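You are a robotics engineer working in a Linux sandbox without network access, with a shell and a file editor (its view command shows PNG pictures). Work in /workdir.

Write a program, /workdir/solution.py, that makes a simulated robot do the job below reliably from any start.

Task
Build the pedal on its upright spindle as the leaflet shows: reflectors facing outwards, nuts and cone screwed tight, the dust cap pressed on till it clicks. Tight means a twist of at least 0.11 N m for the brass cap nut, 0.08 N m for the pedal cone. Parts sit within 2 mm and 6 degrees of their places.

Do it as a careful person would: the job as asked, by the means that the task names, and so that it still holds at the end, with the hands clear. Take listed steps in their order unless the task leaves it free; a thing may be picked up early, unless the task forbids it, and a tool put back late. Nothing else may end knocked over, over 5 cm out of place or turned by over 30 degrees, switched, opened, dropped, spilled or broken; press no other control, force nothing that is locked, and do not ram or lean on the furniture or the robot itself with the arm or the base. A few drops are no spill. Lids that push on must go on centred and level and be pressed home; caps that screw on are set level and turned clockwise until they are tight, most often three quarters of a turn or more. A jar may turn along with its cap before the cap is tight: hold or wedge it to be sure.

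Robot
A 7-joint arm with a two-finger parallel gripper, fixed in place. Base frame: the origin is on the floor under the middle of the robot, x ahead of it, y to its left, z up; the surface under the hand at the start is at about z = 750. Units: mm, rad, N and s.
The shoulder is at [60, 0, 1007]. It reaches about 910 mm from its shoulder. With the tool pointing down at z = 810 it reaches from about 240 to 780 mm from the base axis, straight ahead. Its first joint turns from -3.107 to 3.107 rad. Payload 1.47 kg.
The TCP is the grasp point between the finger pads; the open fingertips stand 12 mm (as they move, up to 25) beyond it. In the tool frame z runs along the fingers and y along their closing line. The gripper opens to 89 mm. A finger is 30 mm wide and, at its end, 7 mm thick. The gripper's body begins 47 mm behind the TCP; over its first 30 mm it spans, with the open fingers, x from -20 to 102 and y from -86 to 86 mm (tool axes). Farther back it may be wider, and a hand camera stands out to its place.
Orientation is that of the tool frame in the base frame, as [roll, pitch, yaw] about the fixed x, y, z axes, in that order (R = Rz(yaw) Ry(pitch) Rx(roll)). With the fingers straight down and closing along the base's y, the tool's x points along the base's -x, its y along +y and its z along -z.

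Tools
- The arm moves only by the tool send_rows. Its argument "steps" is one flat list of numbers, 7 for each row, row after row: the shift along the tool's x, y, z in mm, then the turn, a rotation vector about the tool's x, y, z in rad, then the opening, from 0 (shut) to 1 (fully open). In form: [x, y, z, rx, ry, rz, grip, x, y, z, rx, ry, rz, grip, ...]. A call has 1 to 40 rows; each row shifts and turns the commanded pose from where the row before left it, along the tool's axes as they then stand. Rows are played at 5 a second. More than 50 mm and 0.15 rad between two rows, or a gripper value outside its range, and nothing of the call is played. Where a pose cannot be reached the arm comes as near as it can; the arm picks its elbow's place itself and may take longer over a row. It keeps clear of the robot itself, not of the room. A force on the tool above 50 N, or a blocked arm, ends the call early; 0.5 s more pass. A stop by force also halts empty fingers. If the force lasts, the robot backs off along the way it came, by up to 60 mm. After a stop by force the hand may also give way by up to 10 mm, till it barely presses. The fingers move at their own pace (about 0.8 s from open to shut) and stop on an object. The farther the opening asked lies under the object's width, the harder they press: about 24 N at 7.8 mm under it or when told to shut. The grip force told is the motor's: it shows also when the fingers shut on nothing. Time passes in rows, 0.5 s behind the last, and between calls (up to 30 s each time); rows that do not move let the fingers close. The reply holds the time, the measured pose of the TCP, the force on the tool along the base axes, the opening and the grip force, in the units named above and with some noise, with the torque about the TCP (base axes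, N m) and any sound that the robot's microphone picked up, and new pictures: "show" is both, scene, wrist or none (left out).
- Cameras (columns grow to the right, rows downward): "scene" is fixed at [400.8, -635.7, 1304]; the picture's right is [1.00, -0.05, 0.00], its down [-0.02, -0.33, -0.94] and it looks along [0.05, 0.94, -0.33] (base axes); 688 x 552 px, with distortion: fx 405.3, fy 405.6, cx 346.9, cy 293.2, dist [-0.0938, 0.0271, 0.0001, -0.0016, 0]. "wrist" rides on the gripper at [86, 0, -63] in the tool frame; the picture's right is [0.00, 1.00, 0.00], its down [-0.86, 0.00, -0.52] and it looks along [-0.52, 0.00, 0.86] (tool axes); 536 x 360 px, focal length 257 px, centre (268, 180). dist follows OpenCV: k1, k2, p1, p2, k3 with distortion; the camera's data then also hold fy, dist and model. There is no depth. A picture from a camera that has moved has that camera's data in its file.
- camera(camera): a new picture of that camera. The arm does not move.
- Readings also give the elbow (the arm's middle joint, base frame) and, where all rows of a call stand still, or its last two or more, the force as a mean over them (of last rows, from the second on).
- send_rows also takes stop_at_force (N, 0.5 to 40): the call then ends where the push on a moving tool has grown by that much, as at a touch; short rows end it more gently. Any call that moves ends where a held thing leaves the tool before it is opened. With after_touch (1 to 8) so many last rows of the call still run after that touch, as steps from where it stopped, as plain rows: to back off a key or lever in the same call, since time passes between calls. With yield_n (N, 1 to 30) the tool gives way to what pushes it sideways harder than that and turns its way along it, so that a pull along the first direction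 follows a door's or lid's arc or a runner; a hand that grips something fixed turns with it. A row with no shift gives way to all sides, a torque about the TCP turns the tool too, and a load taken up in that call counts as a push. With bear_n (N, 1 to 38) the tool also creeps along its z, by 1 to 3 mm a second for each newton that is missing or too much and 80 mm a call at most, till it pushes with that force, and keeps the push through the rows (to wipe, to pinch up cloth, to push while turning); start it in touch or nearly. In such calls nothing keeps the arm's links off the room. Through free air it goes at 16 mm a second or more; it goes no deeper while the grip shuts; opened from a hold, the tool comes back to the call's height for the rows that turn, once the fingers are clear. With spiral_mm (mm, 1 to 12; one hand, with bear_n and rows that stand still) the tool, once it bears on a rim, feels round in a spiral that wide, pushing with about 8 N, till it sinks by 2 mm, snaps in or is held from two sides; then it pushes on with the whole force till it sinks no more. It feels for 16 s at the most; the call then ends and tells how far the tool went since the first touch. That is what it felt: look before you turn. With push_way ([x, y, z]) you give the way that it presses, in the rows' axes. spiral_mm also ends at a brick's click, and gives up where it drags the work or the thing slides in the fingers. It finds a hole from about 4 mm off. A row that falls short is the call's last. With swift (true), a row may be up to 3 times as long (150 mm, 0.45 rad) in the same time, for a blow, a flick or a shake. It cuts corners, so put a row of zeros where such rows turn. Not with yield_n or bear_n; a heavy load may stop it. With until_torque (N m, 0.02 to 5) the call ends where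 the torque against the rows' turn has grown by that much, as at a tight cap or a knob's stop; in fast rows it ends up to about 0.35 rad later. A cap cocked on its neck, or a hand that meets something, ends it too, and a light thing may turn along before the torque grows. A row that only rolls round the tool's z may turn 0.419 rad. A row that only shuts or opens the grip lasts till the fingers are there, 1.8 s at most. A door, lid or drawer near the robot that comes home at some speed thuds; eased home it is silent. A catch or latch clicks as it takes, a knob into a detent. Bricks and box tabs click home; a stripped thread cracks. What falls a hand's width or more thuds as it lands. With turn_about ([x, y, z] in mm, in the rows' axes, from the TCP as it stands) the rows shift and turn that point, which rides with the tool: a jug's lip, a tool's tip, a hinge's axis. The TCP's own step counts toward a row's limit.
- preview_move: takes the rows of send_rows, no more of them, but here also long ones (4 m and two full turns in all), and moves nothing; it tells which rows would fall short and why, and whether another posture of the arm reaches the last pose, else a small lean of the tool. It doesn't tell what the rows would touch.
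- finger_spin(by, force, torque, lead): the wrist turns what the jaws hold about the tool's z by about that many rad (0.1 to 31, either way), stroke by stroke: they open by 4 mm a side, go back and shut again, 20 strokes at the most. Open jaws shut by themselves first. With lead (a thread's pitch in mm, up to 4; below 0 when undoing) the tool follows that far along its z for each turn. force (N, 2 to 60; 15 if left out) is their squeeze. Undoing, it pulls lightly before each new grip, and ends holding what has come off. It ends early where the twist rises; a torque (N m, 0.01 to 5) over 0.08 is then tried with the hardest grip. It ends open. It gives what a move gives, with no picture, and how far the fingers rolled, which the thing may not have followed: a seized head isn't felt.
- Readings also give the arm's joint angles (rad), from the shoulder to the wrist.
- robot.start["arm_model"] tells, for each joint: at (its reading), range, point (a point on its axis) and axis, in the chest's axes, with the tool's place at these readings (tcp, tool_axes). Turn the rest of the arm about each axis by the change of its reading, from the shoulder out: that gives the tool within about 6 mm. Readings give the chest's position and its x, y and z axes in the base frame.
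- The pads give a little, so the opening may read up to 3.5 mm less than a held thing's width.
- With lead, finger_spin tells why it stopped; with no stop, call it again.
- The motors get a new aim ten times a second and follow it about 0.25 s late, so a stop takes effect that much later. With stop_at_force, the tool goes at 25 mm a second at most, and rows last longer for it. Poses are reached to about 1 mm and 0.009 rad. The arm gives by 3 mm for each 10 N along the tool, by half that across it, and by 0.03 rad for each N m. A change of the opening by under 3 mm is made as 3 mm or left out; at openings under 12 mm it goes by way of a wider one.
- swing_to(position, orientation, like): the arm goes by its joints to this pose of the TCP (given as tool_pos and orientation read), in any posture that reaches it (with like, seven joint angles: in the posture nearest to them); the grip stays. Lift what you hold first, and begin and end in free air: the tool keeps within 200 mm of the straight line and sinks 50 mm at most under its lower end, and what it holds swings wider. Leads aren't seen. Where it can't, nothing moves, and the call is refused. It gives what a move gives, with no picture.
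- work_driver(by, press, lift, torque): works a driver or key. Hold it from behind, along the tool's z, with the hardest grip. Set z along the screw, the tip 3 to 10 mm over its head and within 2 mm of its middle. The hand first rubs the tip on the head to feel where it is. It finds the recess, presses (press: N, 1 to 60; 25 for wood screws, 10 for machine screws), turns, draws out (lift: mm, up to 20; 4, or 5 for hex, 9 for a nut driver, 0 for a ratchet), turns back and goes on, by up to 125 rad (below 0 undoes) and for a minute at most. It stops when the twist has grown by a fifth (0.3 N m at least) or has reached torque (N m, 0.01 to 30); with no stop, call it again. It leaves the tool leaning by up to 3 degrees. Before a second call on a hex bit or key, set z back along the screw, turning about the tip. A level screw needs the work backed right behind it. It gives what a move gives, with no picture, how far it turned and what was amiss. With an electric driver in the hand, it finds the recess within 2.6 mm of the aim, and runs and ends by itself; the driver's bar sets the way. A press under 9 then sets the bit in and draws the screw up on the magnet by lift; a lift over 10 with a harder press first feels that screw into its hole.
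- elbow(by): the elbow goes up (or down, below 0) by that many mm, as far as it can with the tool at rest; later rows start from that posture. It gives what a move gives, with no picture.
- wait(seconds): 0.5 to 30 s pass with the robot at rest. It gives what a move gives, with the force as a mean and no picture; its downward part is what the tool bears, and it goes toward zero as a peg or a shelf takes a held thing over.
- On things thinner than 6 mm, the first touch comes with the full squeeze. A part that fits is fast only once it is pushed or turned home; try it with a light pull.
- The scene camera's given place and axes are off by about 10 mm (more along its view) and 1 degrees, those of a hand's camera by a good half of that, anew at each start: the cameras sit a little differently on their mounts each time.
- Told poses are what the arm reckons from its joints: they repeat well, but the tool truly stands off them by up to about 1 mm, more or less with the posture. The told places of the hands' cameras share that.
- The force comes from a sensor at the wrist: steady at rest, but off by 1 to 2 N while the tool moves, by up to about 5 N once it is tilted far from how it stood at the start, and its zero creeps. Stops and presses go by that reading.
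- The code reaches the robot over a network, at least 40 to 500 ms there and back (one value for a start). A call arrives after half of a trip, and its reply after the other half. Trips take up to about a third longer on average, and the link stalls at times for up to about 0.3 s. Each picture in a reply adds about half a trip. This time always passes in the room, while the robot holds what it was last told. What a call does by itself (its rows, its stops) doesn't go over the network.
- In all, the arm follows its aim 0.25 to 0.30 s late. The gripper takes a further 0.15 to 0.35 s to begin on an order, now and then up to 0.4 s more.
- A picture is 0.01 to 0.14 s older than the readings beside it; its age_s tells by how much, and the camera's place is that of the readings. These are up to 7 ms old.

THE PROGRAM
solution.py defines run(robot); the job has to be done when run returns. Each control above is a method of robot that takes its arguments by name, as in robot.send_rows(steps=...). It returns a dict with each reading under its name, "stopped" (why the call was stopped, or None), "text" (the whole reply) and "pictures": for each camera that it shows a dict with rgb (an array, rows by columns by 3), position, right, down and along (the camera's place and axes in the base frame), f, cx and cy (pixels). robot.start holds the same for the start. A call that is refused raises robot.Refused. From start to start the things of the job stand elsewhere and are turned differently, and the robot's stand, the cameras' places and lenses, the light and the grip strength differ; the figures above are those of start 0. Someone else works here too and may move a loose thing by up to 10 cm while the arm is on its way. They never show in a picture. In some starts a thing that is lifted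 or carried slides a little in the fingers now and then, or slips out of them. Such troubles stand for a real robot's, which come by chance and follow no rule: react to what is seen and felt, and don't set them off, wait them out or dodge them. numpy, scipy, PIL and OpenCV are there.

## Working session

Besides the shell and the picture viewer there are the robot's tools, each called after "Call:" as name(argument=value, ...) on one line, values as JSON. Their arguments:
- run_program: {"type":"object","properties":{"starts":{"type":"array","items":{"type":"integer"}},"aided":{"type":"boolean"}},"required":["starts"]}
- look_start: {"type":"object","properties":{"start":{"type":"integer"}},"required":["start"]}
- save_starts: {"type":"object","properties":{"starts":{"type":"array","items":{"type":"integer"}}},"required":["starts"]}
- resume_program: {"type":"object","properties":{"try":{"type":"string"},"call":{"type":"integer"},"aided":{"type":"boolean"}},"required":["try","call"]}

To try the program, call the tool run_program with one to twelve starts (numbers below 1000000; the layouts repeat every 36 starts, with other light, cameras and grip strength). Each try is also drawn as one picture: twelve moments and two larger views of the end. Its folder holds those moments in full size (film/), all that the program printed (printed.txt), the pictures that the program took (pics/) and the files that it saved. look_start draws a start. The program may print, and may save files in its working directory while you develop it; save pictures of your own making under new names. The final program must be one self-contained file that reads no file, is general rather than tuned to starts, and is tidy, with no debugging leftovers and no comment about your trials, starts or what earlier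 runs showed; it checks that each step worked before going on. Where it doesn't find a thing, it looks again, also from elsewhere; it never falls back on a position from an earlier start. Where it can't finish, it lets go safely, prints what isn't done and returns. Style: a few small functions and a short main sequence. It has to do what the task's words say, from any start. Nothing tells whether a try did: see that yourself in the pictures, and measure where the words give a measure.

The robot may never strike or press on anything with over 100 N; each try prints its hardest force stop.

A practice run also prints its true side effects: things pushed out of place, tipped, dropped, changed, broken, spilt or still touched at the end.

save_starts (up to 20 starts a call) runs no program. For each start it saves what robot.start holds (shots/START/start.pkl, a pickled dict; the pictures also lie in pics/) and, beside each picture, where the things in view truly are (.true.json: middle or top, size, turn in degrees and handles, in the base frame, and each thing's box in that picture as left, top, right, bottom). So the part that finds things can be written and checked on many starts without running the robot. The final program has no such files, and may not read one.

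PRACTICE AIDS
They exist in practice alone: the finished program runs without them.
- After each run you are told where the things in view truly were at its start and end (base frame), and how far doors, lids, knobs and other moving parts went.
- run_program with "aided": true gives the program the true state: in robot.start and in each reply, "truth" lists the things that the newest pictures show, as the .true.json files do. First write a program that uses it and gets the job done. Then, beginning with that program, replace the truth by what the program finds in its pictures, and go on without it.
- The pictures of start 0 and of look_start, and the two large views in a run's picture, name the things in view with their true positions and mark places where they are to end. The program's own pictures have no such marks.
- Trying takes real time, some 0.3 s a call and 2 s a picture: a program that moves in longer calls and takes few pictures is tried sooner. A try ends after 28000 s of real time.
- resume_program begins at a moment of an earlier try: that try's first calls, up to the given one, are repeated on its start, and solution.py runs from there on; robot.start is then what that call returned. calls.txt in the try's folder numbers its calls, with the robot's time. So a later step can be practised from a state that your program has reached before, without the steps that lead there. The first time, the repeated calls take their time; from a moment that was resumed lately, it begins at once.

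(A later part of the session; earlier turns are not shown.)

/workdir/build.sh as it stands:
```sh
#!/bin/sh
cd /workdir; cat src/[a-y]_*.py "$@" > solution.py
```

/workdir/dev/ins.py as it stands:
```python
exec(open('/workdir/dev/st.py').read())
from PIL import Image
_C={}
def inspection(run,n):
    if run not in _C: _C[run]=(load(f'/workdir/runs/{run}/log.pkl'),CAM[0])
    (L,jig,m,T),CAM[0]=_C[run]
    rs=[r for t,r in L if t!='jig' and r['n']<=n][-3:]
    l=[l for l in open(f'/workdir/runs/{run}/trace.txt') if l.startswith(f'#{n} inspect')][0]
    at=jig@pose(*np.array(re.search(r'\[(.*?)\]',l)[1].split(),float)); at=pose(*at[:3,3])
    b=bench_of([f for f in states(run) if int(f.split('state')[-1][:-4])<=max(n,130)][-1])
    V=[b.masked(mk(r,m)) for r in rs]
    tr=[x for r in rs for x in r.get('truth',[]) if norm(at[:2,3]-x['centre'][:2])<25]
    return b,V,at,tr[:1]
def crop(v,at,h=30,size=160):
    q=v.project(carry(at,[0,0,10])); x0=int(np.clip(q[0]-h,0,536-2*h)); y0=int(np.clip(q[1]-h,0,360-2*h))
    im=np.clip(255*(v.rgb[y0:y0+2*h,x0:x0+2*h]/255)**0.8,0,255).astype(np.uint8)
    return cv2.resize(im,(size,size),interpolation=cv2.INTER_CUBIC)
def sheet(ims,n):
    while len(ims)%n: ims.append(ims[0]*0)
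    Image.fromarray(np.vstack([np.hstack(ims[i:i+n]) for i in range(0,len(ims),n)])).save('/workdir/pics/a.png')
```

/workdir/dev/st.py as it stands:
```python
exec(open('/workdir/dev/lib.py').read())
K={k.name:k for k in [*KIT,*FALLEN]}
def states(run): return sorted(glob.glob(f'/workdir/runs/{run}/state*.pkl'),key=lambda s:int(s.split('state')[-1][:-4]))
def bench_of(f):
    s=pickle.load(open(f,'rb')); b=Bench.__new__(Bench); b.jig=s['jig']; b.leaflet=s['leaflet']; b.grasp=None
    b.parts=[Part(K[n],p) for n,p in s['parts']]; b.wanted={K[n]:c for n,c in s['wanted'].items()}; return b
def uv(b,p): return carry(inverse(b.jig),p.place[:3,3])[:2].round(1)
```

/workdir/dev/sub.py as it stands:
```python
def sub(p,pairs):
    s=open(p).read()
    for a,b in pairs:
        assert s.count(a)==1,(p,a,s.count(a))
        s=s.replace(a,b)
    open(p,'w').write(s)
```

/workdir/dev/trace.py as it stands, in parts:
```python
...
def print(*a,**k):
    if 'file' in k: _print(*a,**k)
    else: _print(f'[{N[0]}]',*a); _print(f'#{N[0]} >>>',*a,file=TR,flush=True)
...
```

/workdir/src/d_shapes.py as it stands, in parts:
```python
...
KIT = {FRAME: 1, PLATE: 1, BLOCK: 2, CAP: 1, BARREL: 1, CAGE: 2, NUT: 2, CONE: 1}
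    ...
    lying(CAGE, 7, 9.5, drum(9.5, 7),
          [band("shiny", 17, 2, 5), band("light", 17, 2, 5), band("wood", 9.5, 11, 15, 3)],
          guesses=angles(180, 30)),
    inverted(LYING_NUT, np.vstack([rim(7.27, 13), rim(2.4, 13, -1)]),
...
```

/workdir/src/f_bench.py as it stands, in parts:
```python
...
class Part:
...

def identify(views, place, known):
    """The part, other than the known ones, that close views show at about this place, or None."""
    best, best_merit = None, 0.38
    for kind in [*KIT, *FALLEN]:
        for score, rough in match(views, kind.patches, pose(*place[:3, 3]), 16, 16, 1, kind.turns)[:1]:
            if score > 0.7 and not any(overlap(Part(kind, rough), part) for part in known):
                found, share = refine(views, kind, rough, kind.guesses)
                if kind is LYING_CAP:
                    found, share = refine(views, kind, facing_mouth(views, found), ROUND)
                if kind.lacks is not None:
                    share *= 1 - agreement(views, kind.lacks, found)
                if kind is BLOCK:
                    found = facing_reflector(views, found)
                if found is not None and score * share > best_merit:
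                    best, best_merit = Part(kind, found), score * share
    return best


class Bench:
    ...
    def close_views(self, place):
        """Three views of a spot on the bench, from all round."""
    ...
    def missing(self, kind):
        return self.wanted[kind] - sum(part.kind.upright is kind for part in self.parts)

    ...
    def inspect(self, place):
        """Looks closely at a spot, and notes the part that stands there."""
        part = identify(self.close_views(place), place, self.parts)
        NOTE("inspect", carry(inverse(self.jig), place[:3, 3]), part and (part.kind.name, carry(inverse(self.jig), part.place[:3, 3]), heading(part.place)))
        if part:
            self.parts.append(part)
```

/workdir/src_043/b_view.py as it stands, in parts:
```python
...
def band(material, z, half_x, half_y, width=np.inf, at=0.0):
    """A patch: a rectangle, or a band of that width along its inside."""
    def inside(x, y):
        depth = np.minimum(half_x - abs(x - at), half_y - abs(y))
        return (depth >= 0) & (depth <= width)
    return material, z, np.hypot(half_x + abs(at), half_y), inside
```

View /workdir/pics/a.png

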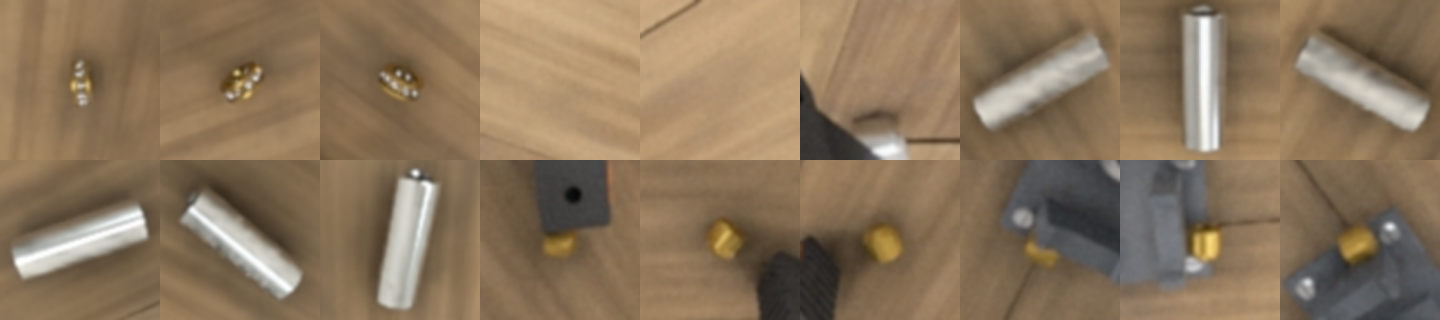

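```bash
cd /workdir && python3 - <<'E'
exec(open('dev/sub.py').read())
sub('src/d_shapes.py',[('''          [band("shiny", 17, 2, 5), band("light", 17, 2, 5), band("wood", 9.5, 11, 15, 3)],
          guesses''','''          [band("shiny", 14, 2.5, 6), band("light", 17, 2, 5), band("wood", 19, 7.6, 13, 2),
           band("wood", 9.5, 11, 15, 3)], guesses''')])
sub('src/f_bench.py',[('''def identify(views, place, known):
    """The part, other than the known ones, that close views show at about this place, or None."""''',
'''def identify(views, place, known, sought):
    """The part, other than the known ones, that close views show at about this place, or None.

    In doubt it is one of the kinds that are sought.
    """'''),
('''                if found is not None and score * share > best_merit:
                    best, best_merit = Part(kind, found), score * share
''','''                merit = score * share * (1 if kind.upright in sought else 0.85)
                if found is not None and merit > best_merit:
                    best, best_merit = Part(kind, found), merit
'''),
('''        part = identify(self.close_views(place), place, self.parts)
''','''        sought = [kind for kind in KIT if self.missing(kind) > 0]
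        part = identify(self.close_views(place), place, self.parts, sought)
''')])
E
dev/two.sh dev/t_fall.py | cut -c1-110 | head -20; cat dev/trace.py; cat dev/sum.py
```

```text
0 21  cage -1 | L cage 0.84 0.51 d1 | L  nut 0.60 0.51 d2 | U  nut 0.64 0.42 d1
1 22  cage 157 | 
2 25  cage 90 | L cage 0.85 0.76 d0 | L  nut 0.69 0.52 d1 | U  nut 0.72 0.49 d1
3 25  cage 180 | U cage 0.99 0.96 d0 | I  nut 0.83 0.47 d1 | L  nut 0.78 0.49 d4
4 17 arrel 83 | L rrel 0.76 0.42 d7 | L cage 0.65 0.34 d17 | L  cap 0.74 0.29 d13
5 18 arrel 90 | L rrel 1.00 0.59 d1 | L cage 0.82 0.43 d25 | L  cap 0.92 0.24 d12
6 19 arrel 90 | L rrel 1.00 0.67 d1 | L cage 0.79 0.51 d20 | L  cap 0.93 0.22 d11
7 24 arrel -1 | L rrel 0.98 0.57 d1 | L cage 0.70 0.45 d20 | L  cap 0.91 0.27 d13
8 25 arrel 90 | L rrel 0.94 0.70 d1 | L cage 0.72 0.38 d16 | L  cap 0.91 0.25 d13
9 26 arrel -1 | L rrel 1.00 0.61 d1 | L cage 0.74 0.41 d19 | L  cap 0.92 0.27 d11
10 17 p nut 90 | L  nut 0.94 0.59 d2 | U  nut 0.93 0.51 d1 | L cage 0.90 0.39 d3
11 17 p nut 0 | L rame 0.57 0.18 d17
12 22 p nut 90 | L cage 0.78 0.48 d2 | L  nut 0.68 0.45 d0 | U  nut 0.67 0.35 d2
13 17 cone 90 | L cone 0.98 0.82 d1 | L cage 0.69 0.60 d2 | U cone 0.65 0.22 d4
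14 18 cone 90 | L cone 0.96 0.76 d0 | L cage 0.58 0.53 d2 | U cone 0.70 0.28 d2
15 17 t cap 90 | L  cap 0.75 0.61 d3 | L cage 0.67 0.61 d11 | L cone 0.60 0.61 d16
16 18 t cap 90 | L  cap 1.00 0.62 d4 | U  cap 0.97 0.42 d2 | I  cap 0.93 0.28 d2
17 19 t cap 180 | I  cap 0.85 0.75 d1 | U  cap 0.89 0.59 d2 | L  cap 0.84 0.41 d4
18 21 t cap -1 | U  cap 0.70 0.44 d6 | L  cap 0.72 0.38 d7 | L cone 0.63 0.34 d16
19 26 t cap -1 | L  cap 1.00 0.73 d1 | U  cap 0.96 0.45 d3 | L cage 0.74 0.37 d14


import pickle,sys,time,traceback
np.set_printoptions(precision=2,suppress=True,linewidth=170)
T0=time.time(); LOG=[]; TAG=['find']; TR=open('trace.txt','w'); N=[0]; JIG=[np.eye(4)]; BB=[None]
K={k.name:k for k in [*KIT,*FALLEN]}
KNOWN=('clock','tool_pos','orientation','contact_force','ft_torque','opening','gripper_force','joint angles','elbow:','chest','joints allow','mean force')
def NOTE(*a,quiet=False): print(f'#{N[0]}',*[round(float(x),3) if isinstance(x,(float,np.floating)) else x for x in a],file=TR,flush=True)
def say(*a): print(f'#{N[0]}',*a); NOTE(*a)
_print=print
class Tracer:
    def __init__(s,robot): s._r=robot; s.start=robot.start; s.Refused=robot.Refused
    def __getattr__(s,name):
        def call(**k):
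            try: r=getattr(s._r,name)(**k)
            except s.Refused as e: N[0]+=1; NOTE('REFUSED',name,e); raise
            N[0]+=1
            T=inverse(JIG[0])@pose(*r['tool_pos'],*r['orientation'][::-1])
            o={a:b for a,b in k.items() if a not in('steps','position','orientation','like')}
            extra=' | '.join(l[:70] for l in r['text'].split('\n') if l and not l.startswith(KNOWN))
            who='<'.join(f.name for f in traceback.extract_stack()[::-1] if f.name not in('call','play','move','go','<listcomp>'))
            who='<'.join(who.split('<')[:3])
            print(N[0],who,len(k.get('steps',[]))//7,o or '',f"t{r['clock']} r{time.time()-T0:.0f}",T[:3,3].round(1),f'y{heading(T):.2f}','F',(JIG[0][:3,:3].T@r['contact_force']).round(1),'Tz',r['ft_torque'][2],'w',r['opening'],r['gripper_force'],*(['lean %.2f'%lean_of(T),np.array(r['joint angles'])] if T[2,2]>-0.85 else []),extra,file=TR,flush=True)
            if r.get('pictures'): LOG.append((TAG[0]+':'+who,dict(r,n=N[0])))
            return r
        return call
def state(b,**more):
    s=dict(jig=b.jig,leaflet=b.leaflet,mount=b.arm.mount,camera=b.arm.camera,parts=[(p.kind.name,p.place) for p in b.parts],wanted={k.name:n for k,n in b.wanted.items()},width=b.arm.width,aim=b.arm.aim,**more)
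    pickle.dump(s,open(f'state{N[0]}.pkl','wb')); NOTE('state saved')
def MARK(b,step):
    if BB[0] is None: BB[0]=b; JIG[0]=b.jig; LOG.append(('jig',(b.jig,b.arm.mount,b.arm.camera))); NOTE('jig',b.jig[:3,3],heading(b.jig),b.arm.mount,[(p.kind.name,carry(inverse(b.jig),p.place[:3,3])[:2].round().tolist()) for p in b.parts])
    TAG[0]=step.name; NOTE('=====',step.name); state(b,step=STEPS.index(step))
def restore(robot,blob,n):
    import base64
    s=pickle.loads(base64.b64decode(blob)); N[0]=n
    b=Bench.__new__(Bench); b.arm=Arm.__new__(Arm); b.arm.robot=robot; b.arm.held=0.0; b.arm.clicks=0; b.arm.note(robot.start); b.arm.camera=s['camera']; b.arm.mount=s['mount']; b.arm.width=s['width']; b.arm.aim=s['aim']; b.jig=JIG[0]=s['jig']; b.leaflet=s['leaflet']; b.grasp=None; b.askew=cycle((0,.6,-.6))
    b.parts=[Part(K[n],p) for n,p in s['parts'] if n in K]; b.wanted={K[n]:c for n,c in s['wanted'].items()}
    LOG.append(('jig',(b.jig,b.arm.mount,b.arm.camera))); BB[0]=b
    return b,s
def dump(): pickle.dump(LOG,open('log.pkl','wb'))
def print(*a,**k):
    if 'file' in k: _print(*a,**k)
    else: _print(f'[{N[0]}]',*a); _print(f'#{N[0]} >>>',*a,file=TR,flush=True)
_run=run
def run(robot):
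    try: _run(Tracer(robot))
    finally: dump()
import sys,glob,re
for f in sorted(glob.glob(f'/workdir/runs/{sys.argv[1]}/trace.txt')):
    out=[];cur=None
    for l in open(f):
        if not l.startswith('#'): continue
        w=l.split()
        if w[1]=='=====': cur=dict(n=w[-1][:4],p=0,s='',x=''); out.append(cur)
        elif cur is None: continue
        elif w[1]=='poke': cur['p']+=1
        elif w[1]=='seated': cur['s']+=' %.2f'%float(w[-1])
        elif w[1]=='set': cur['x']+='S'
        elif w[1]=='drag': cur['x']+='D'
        elif w[1]=='take' and ('lying' in l or 'inverted' in l): cur['x']+='F'
        elif w[1]=='tighten': cur['x']+='t'
        elif w[1]=='>>>' and 'built' not in l: cur['x']+='!'
    print(f.split('/')[-2][4:],' | '.join(f"{c['n']} {c['p']}{c['x']}{c['s']}" for c in out))
```

```bash
cd /workdir && ./build.sh dev/trace.py && python3 -c "import ast;ast.parse(open('solution.py').read())"
```

```text
(no output)
```

Call:
run_program(starts=[200,201,202,203,204,205,206,207,208,209,210,211], aided=true)

```text
start 200: the program ran to its end; ended at 1259 s after 487 calls; force stops 0; side effects: none; picture: runs/044_start200/film.png
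truly, at the start (base frame, mm): pedal ball cage middle [497.0, 645.0, 753.0], turned 68.0 degrees; pedal frame middle [389.0, 331.0, 791.0], turned -123.0 degrees; pedal barrel middle [363.0, 568.0, 778.0], turned -130.0 degrees; rubber pedal block middle [554.0, 330.0, 783.0], turned 68.0 degrees; rubber pedal block middle [544.0, 484.0, 783.0], turned 56.0 degrees; pedal end plate middle [548.0, 16.0, 756.0], turned 62.0 degrees; pedal ball cage middle [556.0, 176.0, 753.0], turned -78.0 degrees; brass cap nut middle [362.0, -69.0, 756.0], turned 49.0 degrees; brass cap nut middle [413.0, 143.0, 756.0], turned 66.0 degrees; pedal cone middle [497.0, 154.0, 755.0], turned 77.0 degrees; pedal dust cap middle [361.0, 23.0, 766.0], turned 63.0 degrees
truly, at the end (base frame, mm): pedal frame middle [490.0, 220.0, 827.0], turned -91.0 degrees; rubber pedal block middle [490.0, 252.0, 823.0], turned 90.0 degrees; rubber pedal block middle [490.0, 188.0, 823.0], turned -91.0 degrees; pedal end plate middle [490.0, 220.0, 862.0], turned 89.0 degrees; brass cap nut middle [490.0, 189.0, 866.0], turned 143.0 degrees; brass cap nut middle [491.0, 251.0, 866.0], turned -31.0 degrees; pedal dust cap middle [490.0, 220.0, 876.0], turned 153.0 degrees; pedal leaflet middle [748.0, 258.0, 883.0], turned -90.0 degrees
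truly, parts that move: light switch rocker turns from -7 (shut) to 7 (open) degrees: 7 at the start, 7 to 7 on the way, 7 at the end
[484] The pedal is built.

start 201: the program ran to its end; ended at 984 s after 460 calls; force stops 0; side effects: none; picture: runs/044_start201/film.png
truly, at the start (base frame, mm): pedal ball cage middle [321.0, 248.0, 753.0], turned -127.0 degrees; pedal frame middle [224.0, 392.0, 791.0], turned 11.0 degrees; pedal barrel middle [369.0, 274.0, 778.0], turned -110.0 degrees; rubber pedal block middle [386.0, 597.0, 783.0], turned 78.0 degrees; rubber pedal block middle [453.0, 434.0, 783.0], turned -116.0 degrees; pedal end plate middle [701.0, 169.0, 756.0], turned 30.0 degrees; pedal ball cage middle [658.0, 223.0, 753.0], turned -116.0 degrees; brass cap nut middle [556.0, 48.0, 756.0], turned 112.0 degrees; brass cap nut middle [455.0, 216.0, 756.0], turned 57.0 degrees; pedal cone middle [613.0, 171.0, 755.0], turned -103.0 degrees; pedal dust cap middle [555.0, 284.0, 766.0], turned -55.0 degrees; pedal leaflet middle [646.0, 458.0, 883.0], turned -46.0 degrees
truly, at the end (base frame, mm): pedal frame middle [439.0, 325.0, 827.0], turned -46.0 degrees; pedal barrel middle [439.0, 325.0, 827.0], turned 116.0 degrees; rubber pedal block middle [461.0, 302.0, 823.0], turned -45.0 degrees; rubber pedal block middle [417.0, 348.0, 823.0], turned 134.0 degrees; pedal end plate middle [438.0, 325.0, 862.0], turned -46.0 degrees; brass cap nut middle [460.0, 303.0, 866.0], turned -126.0 degrees; brass cap nut middle [417.0, 347.0, 866.0], turned -95.0 degrees; pedal dust cap middle [438.0, 325.0, 876.0], turned -100.0 degrees; pedal leaflet middle [646.0, 458.0, 883.0], turned -46.0 degrees
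[457] The pedal is built.

start 202: the program ran to its end; ended at 1399 s after 654 calls; force stops 0; side effects: none; picture: runs/044_start202/film.png
truly, at the start (base frame, mm): pedal frame middle [355.0, 578.0, 791.0], turned 67.0 degrees; pedal barrel middle [236.0, 648.0, 778.0], turned -137.0 degrees; rubber pedal block middle [283.0, 534.0, 783.0], turned 121.0 degrees; rubber pedal block middle [440.0, 288.0, 783.0], turned 132.0 degrees; pedal end plate middle [598.0, 135.0, 756.0], turned -177.0 degrees; pedal ball cage middle [402.0, 496.0, 753.0], turned -148.0 degrees; brass cap nut middle [571.0, 319.0, 756.0], turned 93.0 degrees; brass cap nut middle [496.0, 340.0, 756.0], turned -87.0 degrees; pedal cone middle [694.0, 130.0, 755.0], turned 93.0 degrees; pedal dust cap middle [662.0, 223.0, 766.0], turned -86.0 degrees
truly, at the end (base frame, mm): pedal frame middle [439.0, 396.0, 827.0], turned 135.0 degrees; pedal barrel middle [439.0, 396.0, 827.0], turned -86.0 degrees; rubber pedal block middle [461.0, 374.0, 823.0], turned -46.0 degrees; rubber pedal block middle [416.0, 419.0, 823.0], turned 136.0 degrees; pedal end plate middle [439.0, 396.0, 862.0], turned -46.0 degrees; brass cap nut middle [460.0, 374.0, 866.0], turned -36.0 degrees; brass cap nut middle [417.0, 418.0, 866.0], turned -122.0 degrees; pedal dust cap middle [439.0, 396.0, 876.0], turned 30.0 degrees; pedal leaflet middle [614.0, 573.0, 883.0], turned -43.0 degrees
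truly, parts that move: light switch rocker turns from -7 (shut) to 7 (open) degrees: 7 at the start, 7 to 7 on the way, 7 at the end
[256] Looking again: the part is no longer where it stood.
[357] Looking again: the part slipped out of the fingers.
[393] Looking again: the fingers did not close on the part.
[443] Looking again: the cap nut was not found.
[651] The pedal is built.

start 203: the program ran to its end; ended at 1082 s after 473 calls; force stops 0; side effects: none; picture: runs/044_start203/film.png
truly, at the start (base frame, mm): pedal ball cage middle [451.0, 252.0, 753.0], turned -139.0 degrees; pedal frame middle [642.0, 253.0, 791.0], turned 158.0 degrees; pedal barrel middle [389.0, 410.0, 778.0], turned -40.0 degrees; rubber pedal block middle [300.0, 472.0, 783.0], turned 159.0 degrees; rubber pedal block middle [306.0, 297.0, 783.0], turned -59.0 degrees; pedal end plate middle [517.0, 361.0, 756.0], turned 98.0 degrees; pedal ball cage middle [592.0, 198.0, 753.0], turned 77.0 degrees; brass cap nut middle [732.0, 167.0, 756.0], turned 27.0 degrees; brass cap nut middle [577.0, 24.0, 756.0], turned 68.0 degrees; pedal cone middle [474.0, 212.0, 755.0], turned -168.0 degrees; pedal dust cap middle [554.0, 152.0, 766.0], turned 78.0 degrees
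truly, at the end (base frame, mm): pedal frame middle [509.0, 254.0, 827.0], turned 134.0 degrees; pedal barrel middle [509.0, 255.0, 827.0], turned -147.0 degrees; rubber pedal block middle [532.0, 232.0, 823.0], turned -46.0 degrees; rubber pedal block middle [487.0, 277.0, 823.0], turned 135.0 degrees; pedal end plate middle [509.0, 255.0, 862.0], turned -46.0 degrees; brass cap nut middle [488.0, 277.0, 866.0], turned -55.0 degrees; brass cap nut middle [531.0, 232.0, 866.0], turned -165.0 degrees; pedal dust cap middle [509.0, 255.0, 876.0], turned -12.0 degrees; pedal leaflet middle [663.0, 440.0, 883.0], turned -47.0 degrees
truly, parts that move: light switch rocker turns from -7 (shut) to 7 (open) degrees: 7 at the start, 7 to 7 on the way, 7 at the end
[470] The pedal is built.

start 204: the program ran to its end; ended at 1540 s after 652 calls; force stops 0; side effects: none; picture: runs/044_start204/film.png
truly, at the start (base frame, mm): pedal ball cage middle [583.0, 12.0, 753.0], turned -97.0 degrees; pedal frame middle [393.0, 596.0, 791.0], turned 56.0 degrees; pedal barrel middle [330.0, 311.0, 778.0], turned -136.0 degrees; rubber pedal block middle [370.0, 288.0, 783.0], turned -173.0 degrees; rubber pedal block middle [433.0, 450.0, 783.0], turned 88.0 degrees; pedal end plate middle [837.0, 132.0, 756.0], turned -152.0 degrees; pedal ball cage middle [671.0, 244.0, 753.0], turned -125.0 degrees; brass cap nut middle [475.0, 397.0, 756.0], turned 107.0 degrees; brass cap nut middle [667.0, 114.0, 756.0], turned -86.0 degrees; pedal cone middle [501.0, 97.0, 755.0], turned -125.0 degrees; pedal dust cap middle [600.0, 257.0, 766.0], turned -22.0 degrees
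truly, at the end (base frame, mm): pedal frame middle [474.0, 290.0, 827.0], turned -46.0 degrees; pedal barrel middle [474.0, 290.0, 827.0], turned 74.0 degrees; rubber pedal block middle [452.0, 312.0, 823.0], turned 134.0 degrees; rubber pedal block middle [496.0, 268.0, 823.0], turned -46.0 degrees; pedal end plate middle [474.0, 290.0, 862.0], turned 134.0 degrees; brass cap nut middle [496.0, 268.0, 866.0], turned 33.0 degrees; brass cap nut middle [452.0, 312.0, 866.0], turned -166.0 degrees; pedal dust cap middle [474.0, 290.0, 876.0], turned -69.0 degrees; pedal leaflet middle [651.0, 456.0, 883.0], turned -45.0 degrees
truly, parts that move: light switch rocker turns from -7 (shut) to 7 (open) degrees: 7 at the start, 7 to 7 on the way, 7 at the end
[133] Looking again: the part slipped out of the fingers.
[190] Looking again: the part slipped out of the fingers.
[303] Looking again: the part slipped out of the fingers.
[349] Looking again: the part is no longer where it stood.
[649] The pedal is built.

start 205: the program ran to its end; ended at 1067 s after 514 calls; force stops 0; side effects: none; picture: runs/044_start205/film.png
truly, at the start (base frame, mm): pedal ball cage middle [452.0, 435.0, 753.0], turned 44.0 degrees; pedal frame middle [228.0, 378.0, 791.0], turned 12.0 degrees; pedal barrel middle [363.0, 509.0, 778.0], turned 65.0 degrees; rubber pedal block middle [467.0, 231.0, 783.0], turned -107.0 degrees; rubber pedal block middle [225.0, 629.0, 783.0], turned 3.0 degrees; pedal end plate middle [633.0, 252.0, 756.0], turned 115.0 degrees; pedal ball cage middle [331.0, 265.0, 753.0], turned 141.0 degrees; brass cap nut middle [468.0, 104.0, 756.0], turned 176.0 degrees; brass cap nut middle [613.0, 165.0, 756.0], turned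 174.0 degrees; pedal cone middle [715.0, 48.0, 755.0], turned -46.0 degrees; pedal dust cap middle [507.0, 49.0, 766.0], turned 63.0 degrees; pedal leaflet middle [536.0, 558.0, 883.0], turned -41.0 degrees
truly, at the end (base frame, mm): pedal frame middle [438.0, 325.0, 827.0], turned -46.0 degrees; rubber pedal block middle [417.0, 348.0, 823.0], turned 134.0 degrees; rubber pedal block middle [460.0, 303.0, 823.0], turned -46.0 degrees; pedal end plate middle [439.0, 325.0, 862.0], turned 134.0 degrees; brass cap nut middle [417.0, 348.0, 866.0], turned 107.0 degrees; brass cap nut middle [460.0, 303.0, 866.0], turned -62.0 degrees; pedal dust cap middle [439.0, 325.0, 876.0], turned 15.0 degrees; pedal leaflet middle [536.0, 558.0, 883.0], turned -41.0 degrees
[308] Looking again: the part slipped out of the fingers.
[511] The pedal is built.

start 206: the program ran to its end; ended at 1027 s after 479 calls; force stops 0; side effects: none; picture: runs/044_start206/film.png
truly, at the start (base frame, mm): pedal ball cage middle [418.0, 158.0, 753.0], turned -39.0 degrees; pedal frame middle [314.0, 417.0, 791.0], turned 75.0 degrees; pedal barrel middle [204.0, 544.0, 778.0], turned 144.0 degrees; rubber pedal block middle [447.0, 382.0, 783.0], turned -3.0 degrees; rubber pedal block middle [143.0, 422.0, 783.0], turned 166.0 degrees; pedal end plate middle [330.0, 252.0, 756.0], turned -151.0 degrees; pedal ball cage middle [677.0, 100.0, 753.0], turned -46.0 degrees; brass cap nut middle [632.0, 190.0, 756.0], turned -92.0 degrees; brass cap nut middle [395.0, 414.0, 756.0], turned 162.0 degrees; pedal cone middle [478.0, 173.0, 755.0], turned -7.0 degrees; pedal dust cap middle [603.0, 278.0, 766.0], turned -101.0 degrees
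truly, at the end (base frame, mm): pedal frame middle [474.0, 290.0, 827.0], turned 134.0 degrees; rubber pedal block middle [452.0, 313.0, 823.0], turned 134.0 degrees; rubber pedal block middle [496.0, 268.0, 823.0], turned -46.0 degrees; pedal end plate middle [474.0, 290.0, 862.0], turned 134.0 degrees; brass cap nut middle [495.0, 268.0, 866.0], turned 10.0 degrees; brass cap nut middle [452.0, 312.0, 866.0], turned 55.0 degrees; pedal dust cap middle [474.0, 290.0, 876.0], turned -146.0 degrees; pedal leaflet middle [653.0, 469.0, 883.0], turned -45.0 degrees
[476] The pedal is built.

start 207: the program ran to its end; ended at 1061 s after 477 calls; force stops 0; side effects: none; picture: runs/044_start207/film.png
truly, at the start (base frame, mm): pedal ball cage middle [191.0, 574.0, 753.0], turned -128.0 degrees; pedal frame middle [490.0, 136.0, 791.0], turned 82.0 degrees; pedal barrel middle [307.0, 574.0, 778.0], turned -80.0 degrees; rubber pedal block middle [299.0, 443.0, 783.0], turned 21.0 degrees; rubber pedal block middle [386.0, 197.0, 783.0], turned -6.0 degrees; pedal end plate middle [523.0, 255.0, 756.0], turned 74.0 degrees; pedal ball cage middle [214.0, 370.0, 753.0], turned 0.0 degrees; brass cap nut middle [565.0, 95.0, 756.0], turned 135.0 degrees; brass cap nut middle [358.0, 443.0, 756.0], turned -72.0 degrees; pedal cone middle [643.0, 194.0, 755.0], turned -50.0 degrees; pedal dust cap middle [588.0, 166.0, 766.0], turned -127.0 degrees; pedal leaflet middle [609.0, 429.0, 883.0], turned -42.0 degrees
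truly, at the end (base frame, mm): pedal frame middle [403.0, 290.0, 827.0], turned 134.0 degrees; pedal barrel middle [403.0, 290.0, 827.0], turned 176.0 degrees; rubber pedal block middle [425.0, 268.0, 823.0], turned -46.0 degrees; rubber pedal block middle [381.0, 312.0, 823.0], turned 133.0 degrees; pedal end plate middle [403.0, 290.0, 862.0], turned 134.0 degrees; brass cap nut middle [425.0, 268.0, 866.0], turned -119.0 degrees; brass cap nut middle [382.0, 312.0, 866.0], turned 156.0 degrees; pedal dust cap middle [403.0, 290.0, 876.0], turned 174.0 degrees; pedal leaflet middle [609.0, 429.0, 883.0], turned -42.0 degrees
[297] Looking again: the part is no longer where it stood.
[474] The pedal is built.

start 208: the program ran to its end; ended at 1870 s after 899 calls; force stops 1, the hardest at 50 N; side effects: none; picture: runs/044_start208/film.png
truly, at the start (base frame, mm): pedal ball cage middle [574.0, -22.0, 753.0], turned 93.0 degrees; pedal frame middle [752.0, -152.0, 791.0], turned -81.0 degrees; pedal barrel middle [753.0, -1.0, 778.0], turned 86.0 degrees; rubber pedal block middle [609.0, 177.0, 783.0], turned 136.0 degrees; rubber pedal block middle [621.0, 36.0, 783.0], turned 25.0 degrees; pedal end plate middle [611.0, -389.0, 756.0], turned -130.0 degrees; pedal ball cage middle [690.0, -443.0, 753.0], turned 58.0 degrees; brass cap nut middle [531.0, -50.0, 756.0], turned -41.0 degrees; brass cap nut middle [682.0, -199.0, 756.0], turned -60.0 degrees; pedal cone middle [705.0, -48.0, 755.0], turned -81.0 degrees; pedal dust cap middle [709.0, -263.0, 766.0], turned 67.0 degrees
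truly, at the end (base frame, mm): pedal frame middle [640.0, -79.0, 828.0], turned -91.0 degrees; pedal barrel middle [640.0, -80.0, 828.0], turned 71.0 degrees; rubber pedal block middle [640.0, -111.0, 823.0], turned -91.0 degrees; rubber pedal block middle [641.0, -48.0, 823.0], turned 90.0 degrees; pedal end plate middle [640.0, -80.0, 860.0], turned 89.0 degrees; pedal ball cage middle [690.0, -443.0, 753.0], turned 58.0 degrees; brass cap nut middle [641.0, -49.0, 869.0], turned -116.0 degrees; brass cap nut middle [573.0, 23.0, 757.0], turned -139.0 degrees; pedal cone middle [561.0, -251.0, 755.0], turned 159.0 degrees; pedal dust cap middle [709.0, -263.0, 766.0], turned 67.0 degrees; pedal leaflet middle [894.0, -80.0, 883.0], turned -90.0 degrees
truly, parts that move: light switch rocker turns from -7 (shut) to 7 (open) degrees: 7 at the start, 7 to 7 on the way, 7 at the end
[112] Looking again: the part is no longer where it stood.
[285] Looking again: the part slipped out of the fingers.
[308] Looking again: the end plate was not found.
[525] Looking again: the first cap nut is not in its place.
[593] Taking the part anew: the part did not go on.
[656] Taking the part anew: the part did not go on.
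[719] Taking the part anew: the part did not go on.
[782] Taking the part anew: the part did not go on.
[845] Taking the part anew: the part did not go on.
[896] Looking again: the first cap nut is not in its place.
[896] Stopped: too many attempts failed. Not done: first cap nut, second cap nut, upper ball cage, cone, dust cap.

start 209: the program ran to its end; ended at 1014 s after 490 calls; force stops 0; side effects: none; picture: runs/044_start209/film.png
truly, at the start (base frame, mm): pedal ball cage middle [491.0, 276.0, 753.0], turned -41.0 degrees; pedal frame middle [359.0, 198.0, 791.0], turned -130.0 degrees; pedal barrel middle [306.0, 471.0, 778.0], turned -124.0 degrees; rubber pedal block middle [245.0, 275.0, 783.0], turned 54.0 degrees; rubber pedal block middle [360.0, 354.0, 783.0], turned -4.0 degrees; pedal end plate middle [635.0, -86.0, 756.0], turned -105.0 degrees; pedal ball cage middle [607.0, 196.0, 753.0], turned -74.0 degrees; brass cap nut middle [468.0, 92.0, 756.0], turned -24.0 degrees; brass cap nut middle [520.0, 78.0, 756.0], turned -152.0 degrees; pedal cone middle [620.0, 16.0, 755.0], turned -59.0 degrees; pedal dust cap middle [719.0, 137.0, 766.0], turned 103.0 degrees; pedal leaflet middle [689.0, 363.0, 883.0], turned -45.0 degrees
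truly, at the end (base frame, mm): pedal frame middle [509.0, 184.0, 827.0], turned -45.0 degrees; rubber pedal block middle [487.0, 206.0, 823.0], turned 135.0 degrees; pedal end plate middle [509.0, 184.0, 862.0], turned 135.0 degrees; brass cap nut middle [488.0, 206.0, 866.0], turned -111.0 degrees; brass cap nut middle [531.0, 162.0, 866.0], turned -45.0 degrees; pedal dust cap middle [509.0, 184.0, 876.0], turned 58.0 degrees; pedal leaflet middle [689.0, 363.0, 883.0], turned -45.0 degrees
truly, parts that move: light switch rocker turns from -7 (shut) to 7 (open) degrees: 7 at the start, 7 to 7 on the way, 7 at the end
[487] The pedal is built.

start 210: the program ran to its end; ended at 1394 s after 637 calls; force stops 0; side effects: none; picture: runs/044_start210/film.png
truly, at the start (base frame, mm): pedal frame middle [414.0, 412.0, 791.0], turned 23.0 degrees; pedal barrel middle [345.0, 315.0, 778.0], turned -66.0 degrees; rubber pedal block middle [345.0, 504.0, 783.0], turned 137.0 degrees; rubber pedal block middle [222.0, 476.0, 783.0], turned -128.0 degrees; pedal end plate middle [657.0, 218.0, 756.0], turned 127.0 degrees; pedal ball cage middle [554.0, 356.0, 753.0], turned -150.0 degrees; brass cap nut middle [548.0, 250.0, 756.0], turned 31.0 degrees; brass cap nut middle [745.0, 290.0, 756.0], turned -6.0 degrees; pedal cone middle [317.0, 233.0, 755.0], turned 1.0 degrees; pedal dust cap middle [471.0, 182.0, 766.0], turned 152.0 degrees
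truly, at the end (base frame, mm): pedal frame middle [439.0, 326.0, 827.0], turned -45.0 degrees; pedal barrel middle [439.0, 325.0, 827.0], turned -171.0 degrees; rubber pedal block middle [416.0, 347.0, 823.0], turned 135.0 degrees; rubber pedal block middle [461.0, 303.0, 823.0], turned -45.0 degrees; pedal end plate middle [438.0, 325.0, 862.0], turned 135.0 degrees; brass cap nut middle [417.0, 347.0, 866.0], turned -98.0 degrees; brass cap nut middle [461.0, 304.0, 866.0], turned -65.0 degrees; pedal dust cap middle [438.0, 325.0, 876.0], turned 77.0 degrees; pedal leaflet middle [611.0, 512.0, 883.0], turned -44.0 degrees
truly, parts that move: light switch rocker turns from -7 (shut) to 7 (open) degrees: 7 at the start, 7 to 7 on the way, 7 at the end
[121] Looking again: the part slipped out of the fingers.
[216] Looking again: the part slipped out of the fingers.
[431] Looking again: the part slipped out of the fingers.
[634] The pedal is built.

start 211: the program ran to its end; ended at 1292 s after 501 calls; force stops 0; side effects: none; picture: runs/044_start211/film.png
truly, at the start (base frame, mm): pedal ball cage middle [400.0, 460.0, 753.0], turned -116.0 degrees; pedal frame middle [347.0, 227.0, 791.0], turned -167.0 degrees; pedal barrel middle [384.0, 323.0, 778.0], turned 45.0 degrees; rubber pedal block middle [277.0, 552.0, 783.0], turned 169.0 degrees; rubber pedal block middle [229.0, 400.0, 783.0], turned -139.0 degrees; pedal end plate middle [629.0, 46.0, 756.0], turned 120.0 degrees; pedal ball cage middle [498.0, 395.0, 753.0], turned -143.0 degrees; brass cap nut middle [654.0, 139.0, 756.0], turned 65.0 degrees; brass cap nut middle [466.0, 132.0, 756.0], turned 138.0 degrees; pedal cone middle [740.0, 286.0, 755.0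], turned -137.0 degrees; pedal dust cap middle [460.0, 221.0, 766.0], turned -51.0 degrees; pedal leaflet middle [554.0, 550.0, 883.0], turned -45.0 degrees
truly, at the end (base frame, mm): pedal frame middle [403.0, 361.0, 827.0], turned 134.0 degrees; pedal barrel middle [403.0, 361.0, 827.0], turned 179.0 degrees; rubber pedal block middle [425.0, 338.0, 823.0], turned -46.0 degrees; rubber pedal block middle [381.0, 383.0, 823.0], turned 135.0 degrees; pedal end plate middle [403.0, 361.0, 862.0], turned -46.0 degrees; brass cap nut middle [425.0, 339.0, 866.0], turned 155.0 degrees; brass cap nut middle [382.0, 383.0, 866.0], turned 71.0 degrees; pedal dust cap middle [403.0, 361.0, 876.0], turned 55.0 degrees; pedal leaflet middle [554.0, 550.0, 883.0], turned -45.0 degrees
[498] The pedal is built.
```

```bash
cd /workdir; python3 dev/sum.py '044_*'; grep '^#' runs/044_start208/trace.txt | awk -F'#' '{split($2,a," "); if (a[1]>=270 && a[1]<=545) print}' | grep -v stroke | cut -c1-170 | head -90
```

```text
start200 cage 1 0.41 | fram 1S 0.61 | barr 1 0.54 | bloc 1 0.45 | bloc 1 0.37 | plat 1 0.37 | nut 1t 0.76 | nut 1t 0.69 | cage 1S 0.56 | cone 1t 0.39 | cap 1 0.75
start201 cage 1 0.44 | fram 1 0.64 | barr 1 0.66 | bloc 1 0.52 | bloc 1 0.44 | plat 1 0.46 | nut 1t 0.60 | nut 1t 0.61 | cage 1 0.43 | cone 1t 0.69 | cap 1 0.76
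start202 cage 1 0.52 | fram 7S 0.67 | barr 1 0.72 | bloc 1 0.40 | bloc 1 0.57 | plat 1 0.51 | nut 1!t 0.69 | nut 1!F!FS!FSt 0.70 | cage 2 0.46 | cone 1t 0.57 | cap 3 0.80
start203 cage 1 0.55 | fram 1SS 0.66 | barr 1 0.72 | bloc 1 0.52 | bloc 1 0.37 | plat 1 0.49 | nut 1t 0.55 | nut 1t 0.59 | cage 1 0.49 | cone 1t 0.48 | cap 1 0.57
start204 cage 1 0.48 | fram 1! 0.59 | barr 1!FS 0.62 | bloc 1 0.34 | bloc 1 0.51 | plat 1! 0.35 | nut 1!tt 0.77 | nut 1Stt 0.69 | cage 1 0.58 | cone 1t 0.43 | cap 1 0.78
start205 cage 1 0.56 | fram 1 0.69 | barr 1 0.66 | bloc 1 0.45 | bloc 1 0.50 | plat 1 0.46 | nut 1tt 0.68 | nut 1!tt 0.00 0.76 | cage 1 0.57 | cone 1t 0.46 | cap 1 0.81
start206 cage 1 0.53 | fram 1S 0.64 | barr 1 0.60 | bloc 1 0.38 | bloc 1 0.47 | plat 1 0.47 | nut 1t 0.46 | nut 1tt 0.58 | cage 1 0.51 | cone 1t 0.62 | cap 1 0.66
start207 cage 1 0.61 | fram 1 0.67 | barr 1 0.76 | bloc 1 0.41 | bloc 1 0.39 | plat 5 0.49 | nut 1t 0.74 | nut 1!t 0.67 | cage 1 0.52 | cone 1t 0.46 | cap 1 0.82
start208 cage 1! 0.45 | fram 1SS 0.58 | barr 1 0.52 | bloc 1 0.39 | bloc 1 0.37 | plat 41!! 0.25 | nut 156tttttt!!S!S!S!S!St!! 0.14 0.30 0.10
start209 cage 1 0.62 | fram 1 0.70 | barr 2 0.78 | bloc 1 0.52 | bloc 1 0.56 | plat 1 0.46 | nut 1tt 0.77 | nut 1t 0.74 | cage 1 0.53 | cone 1t 0.39 | cap 1 0.85
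start210 cage 1! 0.42 | fram 1 0.62 | barr 1 0.71 | bloc 1!FS 0.00 0.53 | bloc 1 0.54 | plat 1 0.50 | nut 1t 0.63 | nut 1S!FSt 0.00 0.63 | cage 1 0.51 | cone 1t 0.63 | cap 1 0.84
start211 cage 1 0.57 | fram 1S 0.71 | barr 3 0.66 | bloc 1 0.44 | bloc 1 0.44 | plat 1 0.51 | nut 1t 0.77 | nut 1t 0.71 | cage 1 0.53 | cone 1St 0.42 | cap 1 0.83
#271 poke 0 [0.35 0.47 0.1 ]
#278 seated second rubber block 0.425 0.864 0.367
#278 ===== end plate
#278 state saved
#280 take end plate [ -29.25 -308.64    0.  ] lean -0.0 14.0 True
#282 sighted end plate [-0.73  0.05  0.    0.  ] 0.629
#284 sighted end plate [ 0.06 -0.21  0.   -0.  ] 0.623
#285 >>> Looking again: the part slipped out of the fingers.
#308 inspect [ -42. -302.    0.] None
#308 >>> Looking again: the end plate was not found.
#335 inspect [ -42. -302.    0.] ('end plate', array([ -39.45, -300.37,    0.  ]), np.float64(0.9555568824246496))
#337 take end plate [ -39.45 -300.37    0.  ] lean 0.0 14.0 True
#339 sighted end plate [-3.14 -1.68  0.    0.  ] 0.281
#341 sighted end plate [-2.09 -1.41  0.    0.  ] 0.274
#346 sighted end plate [ 0.    0.   -1.66  0.04] 0.229
#349 sighted end plate [ 0.    0.   -1.32 -0.  ] 0.16
#349 poke 0 [ 0.46 -0.41 25.36]
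#350 poke 1 [ 0.16  0.09 25.26]
#351 poke 2 [ 0.96 -0.71 25.16]
#352 poke 3 [ 0.96  0.79 25.06]
#353 poke 4 [-0.04 -0.31 24.96]
#354 poke 5 [ 1.66 -0.11 25.26]
#356 sighted end plate [ 0.    0.   -1.01 -0.  ] 0.178
#356 poke 6 [ 0.66  1.09 24.86]
#357 poke 7 [-0.34 -1.41 25.06]
#358 poke 8 [ 2.02  0.45 25.05]
#359 poke 9 [-0.53  0.36 24.85]
#360 poke 10 [ 1.17 -0.94 24.65]
#361 poke 11 [ 1.37  1.36 24.85]
#363 sighted end plate [ 0.   0.  -0.5 -0. ] 0.214
#363 poke 12 [-0.12 -0.74 24.05]
#364 poke 13 [ 2.3  -0.24 24.15]
#365 poke 14 [-0.2   1.06 24.25]
#366 poke 15 [ 0.28 -1.24 24.15]
#367 poke 16 [ 2.08  1.56 24.05]
#368 poke 17 [-0.47  0.25 24.15]
#370 sighted end plate [0.   0.   0.46 0.04] 0.115
#370 poke 18 [ 1.97 -1.04 24.05]
#371 poke 19 [ 0.37  1.66 24.15]
#372 poke 20 [-0.8  -1.64 23.95]
#373 poke 21 [ 2.8   0.16 24.15]
#374 poke 22 [-1.    0.96 24.05]
#375 poke 23 [ 0.77 -1.42 23.26]
#377 sighted end plate [ 0.    0.   -0.08  0.  ] 0.196
#377 poke 24 [ 1.43  1.65 23.65]
#378 poke 25 [-1.27 -0.85 23.15]
#379 poke 26 [ 2.83 -0.65 23.45]
#380 poke 27 [-0.57  3.65 11.05]
#381 poke 0 [ 0.04  0.1  10.95]
#382 poke 1 [ 0.24  0.4  10.55]
#384 sighted end plate [ 0.    0.   -0.97  0.  ] 0.163
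#384 poke 2 [ 0.24 -0.2  10.75]
#385 poke 3 [ 0.22  0.5  10.75]
#386 poke 4 [-0.33  0.5  10.15]
#387 poke 5 [ 0.67  0.04 11.24]
#388 poke 6 [-0.16  0.8  10.15]
#389 poke 7 [-0.09  0.   10.55]
#391 sighted end plate [ 0.    0.   -1.03  0.  ] 0.151
#391 poke 8 [ 0.74  0.27 11.05]
#392 poke 9 [-0.32  1.4   2.95]
#393 poke 0 [ 0.1  -0.06  2.84]
#394 poke 1 [ 0.1  -0.06  2.54]
#395 poke 2 [ 0.    0.   -2.35]
#402 seated end plate 0.275 0.919 0.253
#402 ===== first cap nut
#402 state saved
#404 take cap nut [-109.22   30.24    0.  ] lean 0.0 14.0 True
#406 sighted cap nut [-0.17 -0.37  0.    0.  ] 0.694
#408 sighted cap nut [-0.16 -0.27  0.    0.  ] 0.677
#412 sighted cap nut [0.   0.   0.41 0.  ] 0.733
#414 poke 0 [ 0.04  0.42 -0.04]
#430 tighten 2 0.012
#443 tighten 4 0.017
#454 tighten 5 0.022
#465 tighten 6 0.015
#498 tighten 7 0.085
#519 tighten 8 0.175
#525 seated first cap nut 0.139 1.0 0.139
#525 >>> Looking again: the first cap nut is not in its place.
#545 take cap nut [  41.01 -118.75    0.  ] lean -0.0 14.0 True
```

View /workdir/runs/044_start208/film.png

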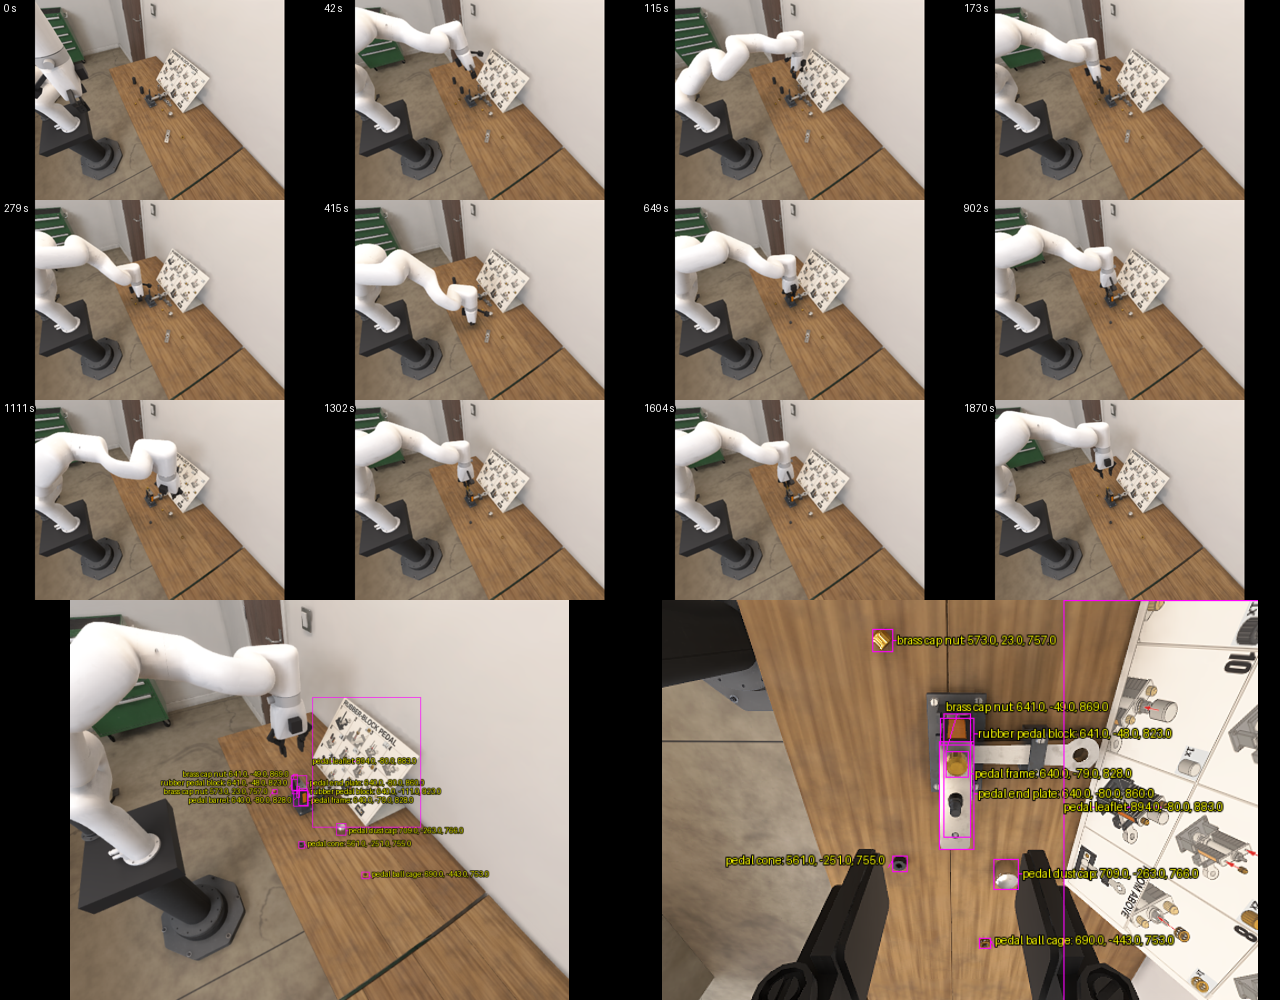

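```bash
cd /workdir && grep -v '^#' runs/044_start208/trace.txt | awk '$1>=283 && $1<=287' | cut -c1-220; cat > dev/t_x.py <<'E'
exec(open('/workdir/dev/ins.py').read())
ims=[]
for run,n in [('044_start208',308),('044_start208',335)]:
    b,V,at,tr=inspection(run,n); print(tr)
    ims+=[crop(v,at,70,420) for v in V]
sheet(ims,3)
E
python3 dev/t_x.py 2>&1 | cut -c1-300 | tail -20;  grep '^#' runs/044_start202/trace.txt | awk -F'#' '{split($2,a," "); if (a[1]>=345 && a[1]<=500) print}' | grep -v stroke | cut -c1-170
```

```text
283 grip<hold<take 3  t672.8 r697 [ -29.5 -308.3   26.5] y0.86 F [ 0.4 -0.2  0.6] Tz 0.02 w 25.2 26.1 
284 look<take<fetch 2 {'show': 'wrist'} t673.9 r699 [ -29.5 -308.3   26.5] y0.86 F [ 0.5 -0.2  0.5] Tz 0.02 w 25.2 26.5 
285 take<fetch<put_on 3  t675.6 r701 [ -29.1 -308.5  116.1] y0.86 F [ 0.2 -0.   0.1] Tz 0.02 w 15.2 0.2 stopped in row 3: the held thing left the tool; the commanded pose is 
286 grip<let_go<persist 3  t676.9 r702 [ -29.1 -308.5  116.1] y0.86 F [ 0.2 -0.   0.3] Tz 0.02 w 15.2 0.0 
287 let_go<persist<run 2  t678.0 r703 [ -29.5 -307.8  177.4] y0.86 F [-0.2  0.  -0.5] Tz 0.01 w 15.2 0.1 
[{'name': 'pedal end plate', 'centre': [601.0, -381.0, 756.0], 'size': [88.0, 25.0, 12.0], 'yaw': -125.0, 'tilt': 180, 'foot_top_z': [750.0, 762.0]}]
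[{'name': 'pedal end plate', 'centre': [601.0, -381.0, 756.0], 'size': [88.0, 25.0, 12.0], 'yaw': -125.0, 'tilt': 180, 'foot_top_z': [750.0, 762.0]}]
#348 seated first cap nut 0.688 1.0 0.688
#348 ===== second cap nut
#348 state saved
#351 take cap nut [  45.8  -236.07    0.  ] lean 0.0 14.0 True
#353 sighted cap nut [-0.31 -0.14  0.    0.  ] 0.792
#355 sighted cap nut [ 0.01 -0.    0.    0.  ] 0.828
#357 >>> Looking again: the part slipped out of the fingers.
#380 inspect [  27. -301.    0.] ('dust cap', array([  26.59, -301.74,    0.  ]), np.float64(0.0))
#387 inspect [  55. -263.    0.] ('inverted cap nut', array([  52.92, -262.34,    0.  ]), np.float64(0.0))
#390 take inverted cap nut [  52.92 -262.34    0.  ] lean -0.6 14.0 False
#393 >>> Looking again: the fingers did not close on the part.
#421 inspect [  53. -265.    0.] ('inverted cap nut', array([  52.79, -262.49,    0.  ]), np.float64(0.0))
#423 take inverted cap nut [  52.79 -262.49    0.  ] lean -0.6 14.0 False
#432 set down [-0.29  0.35 -0.52]
#443 inspect [ -80. -170.    0.] None
#443 >>> Looking again: the cap nut was not found.
#468 inspect [ -63. -183.    0.] ('lying cap nut', array([ -61.34, -183.71,    0.  ]), np.float64(-0.19218655586742564))
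#471 take lying cap nut [ -61.34 -183.71    0.  ] lean 0.95 14.0 False
#480 set down [ 0.09 -0.3  -0.13]
#489 inspect [ -80. -170.    0.] ('cap nut', array([ -79.46, -170.89,    0.  ]), np.float64(0.0))
#491 take cap nut [ -79.46 -170.89    0.  ] lean 0.0 14.0 True
#493 sighted cap nut [-0.25 -0.2   0.    0.  ] 0.819
#495 sighted cap nut [ 0.01 -0.03  0.    0.  ] 0.825
#499 sighted cap nut [0.   0.   0.28 0.  ] 0.778
```

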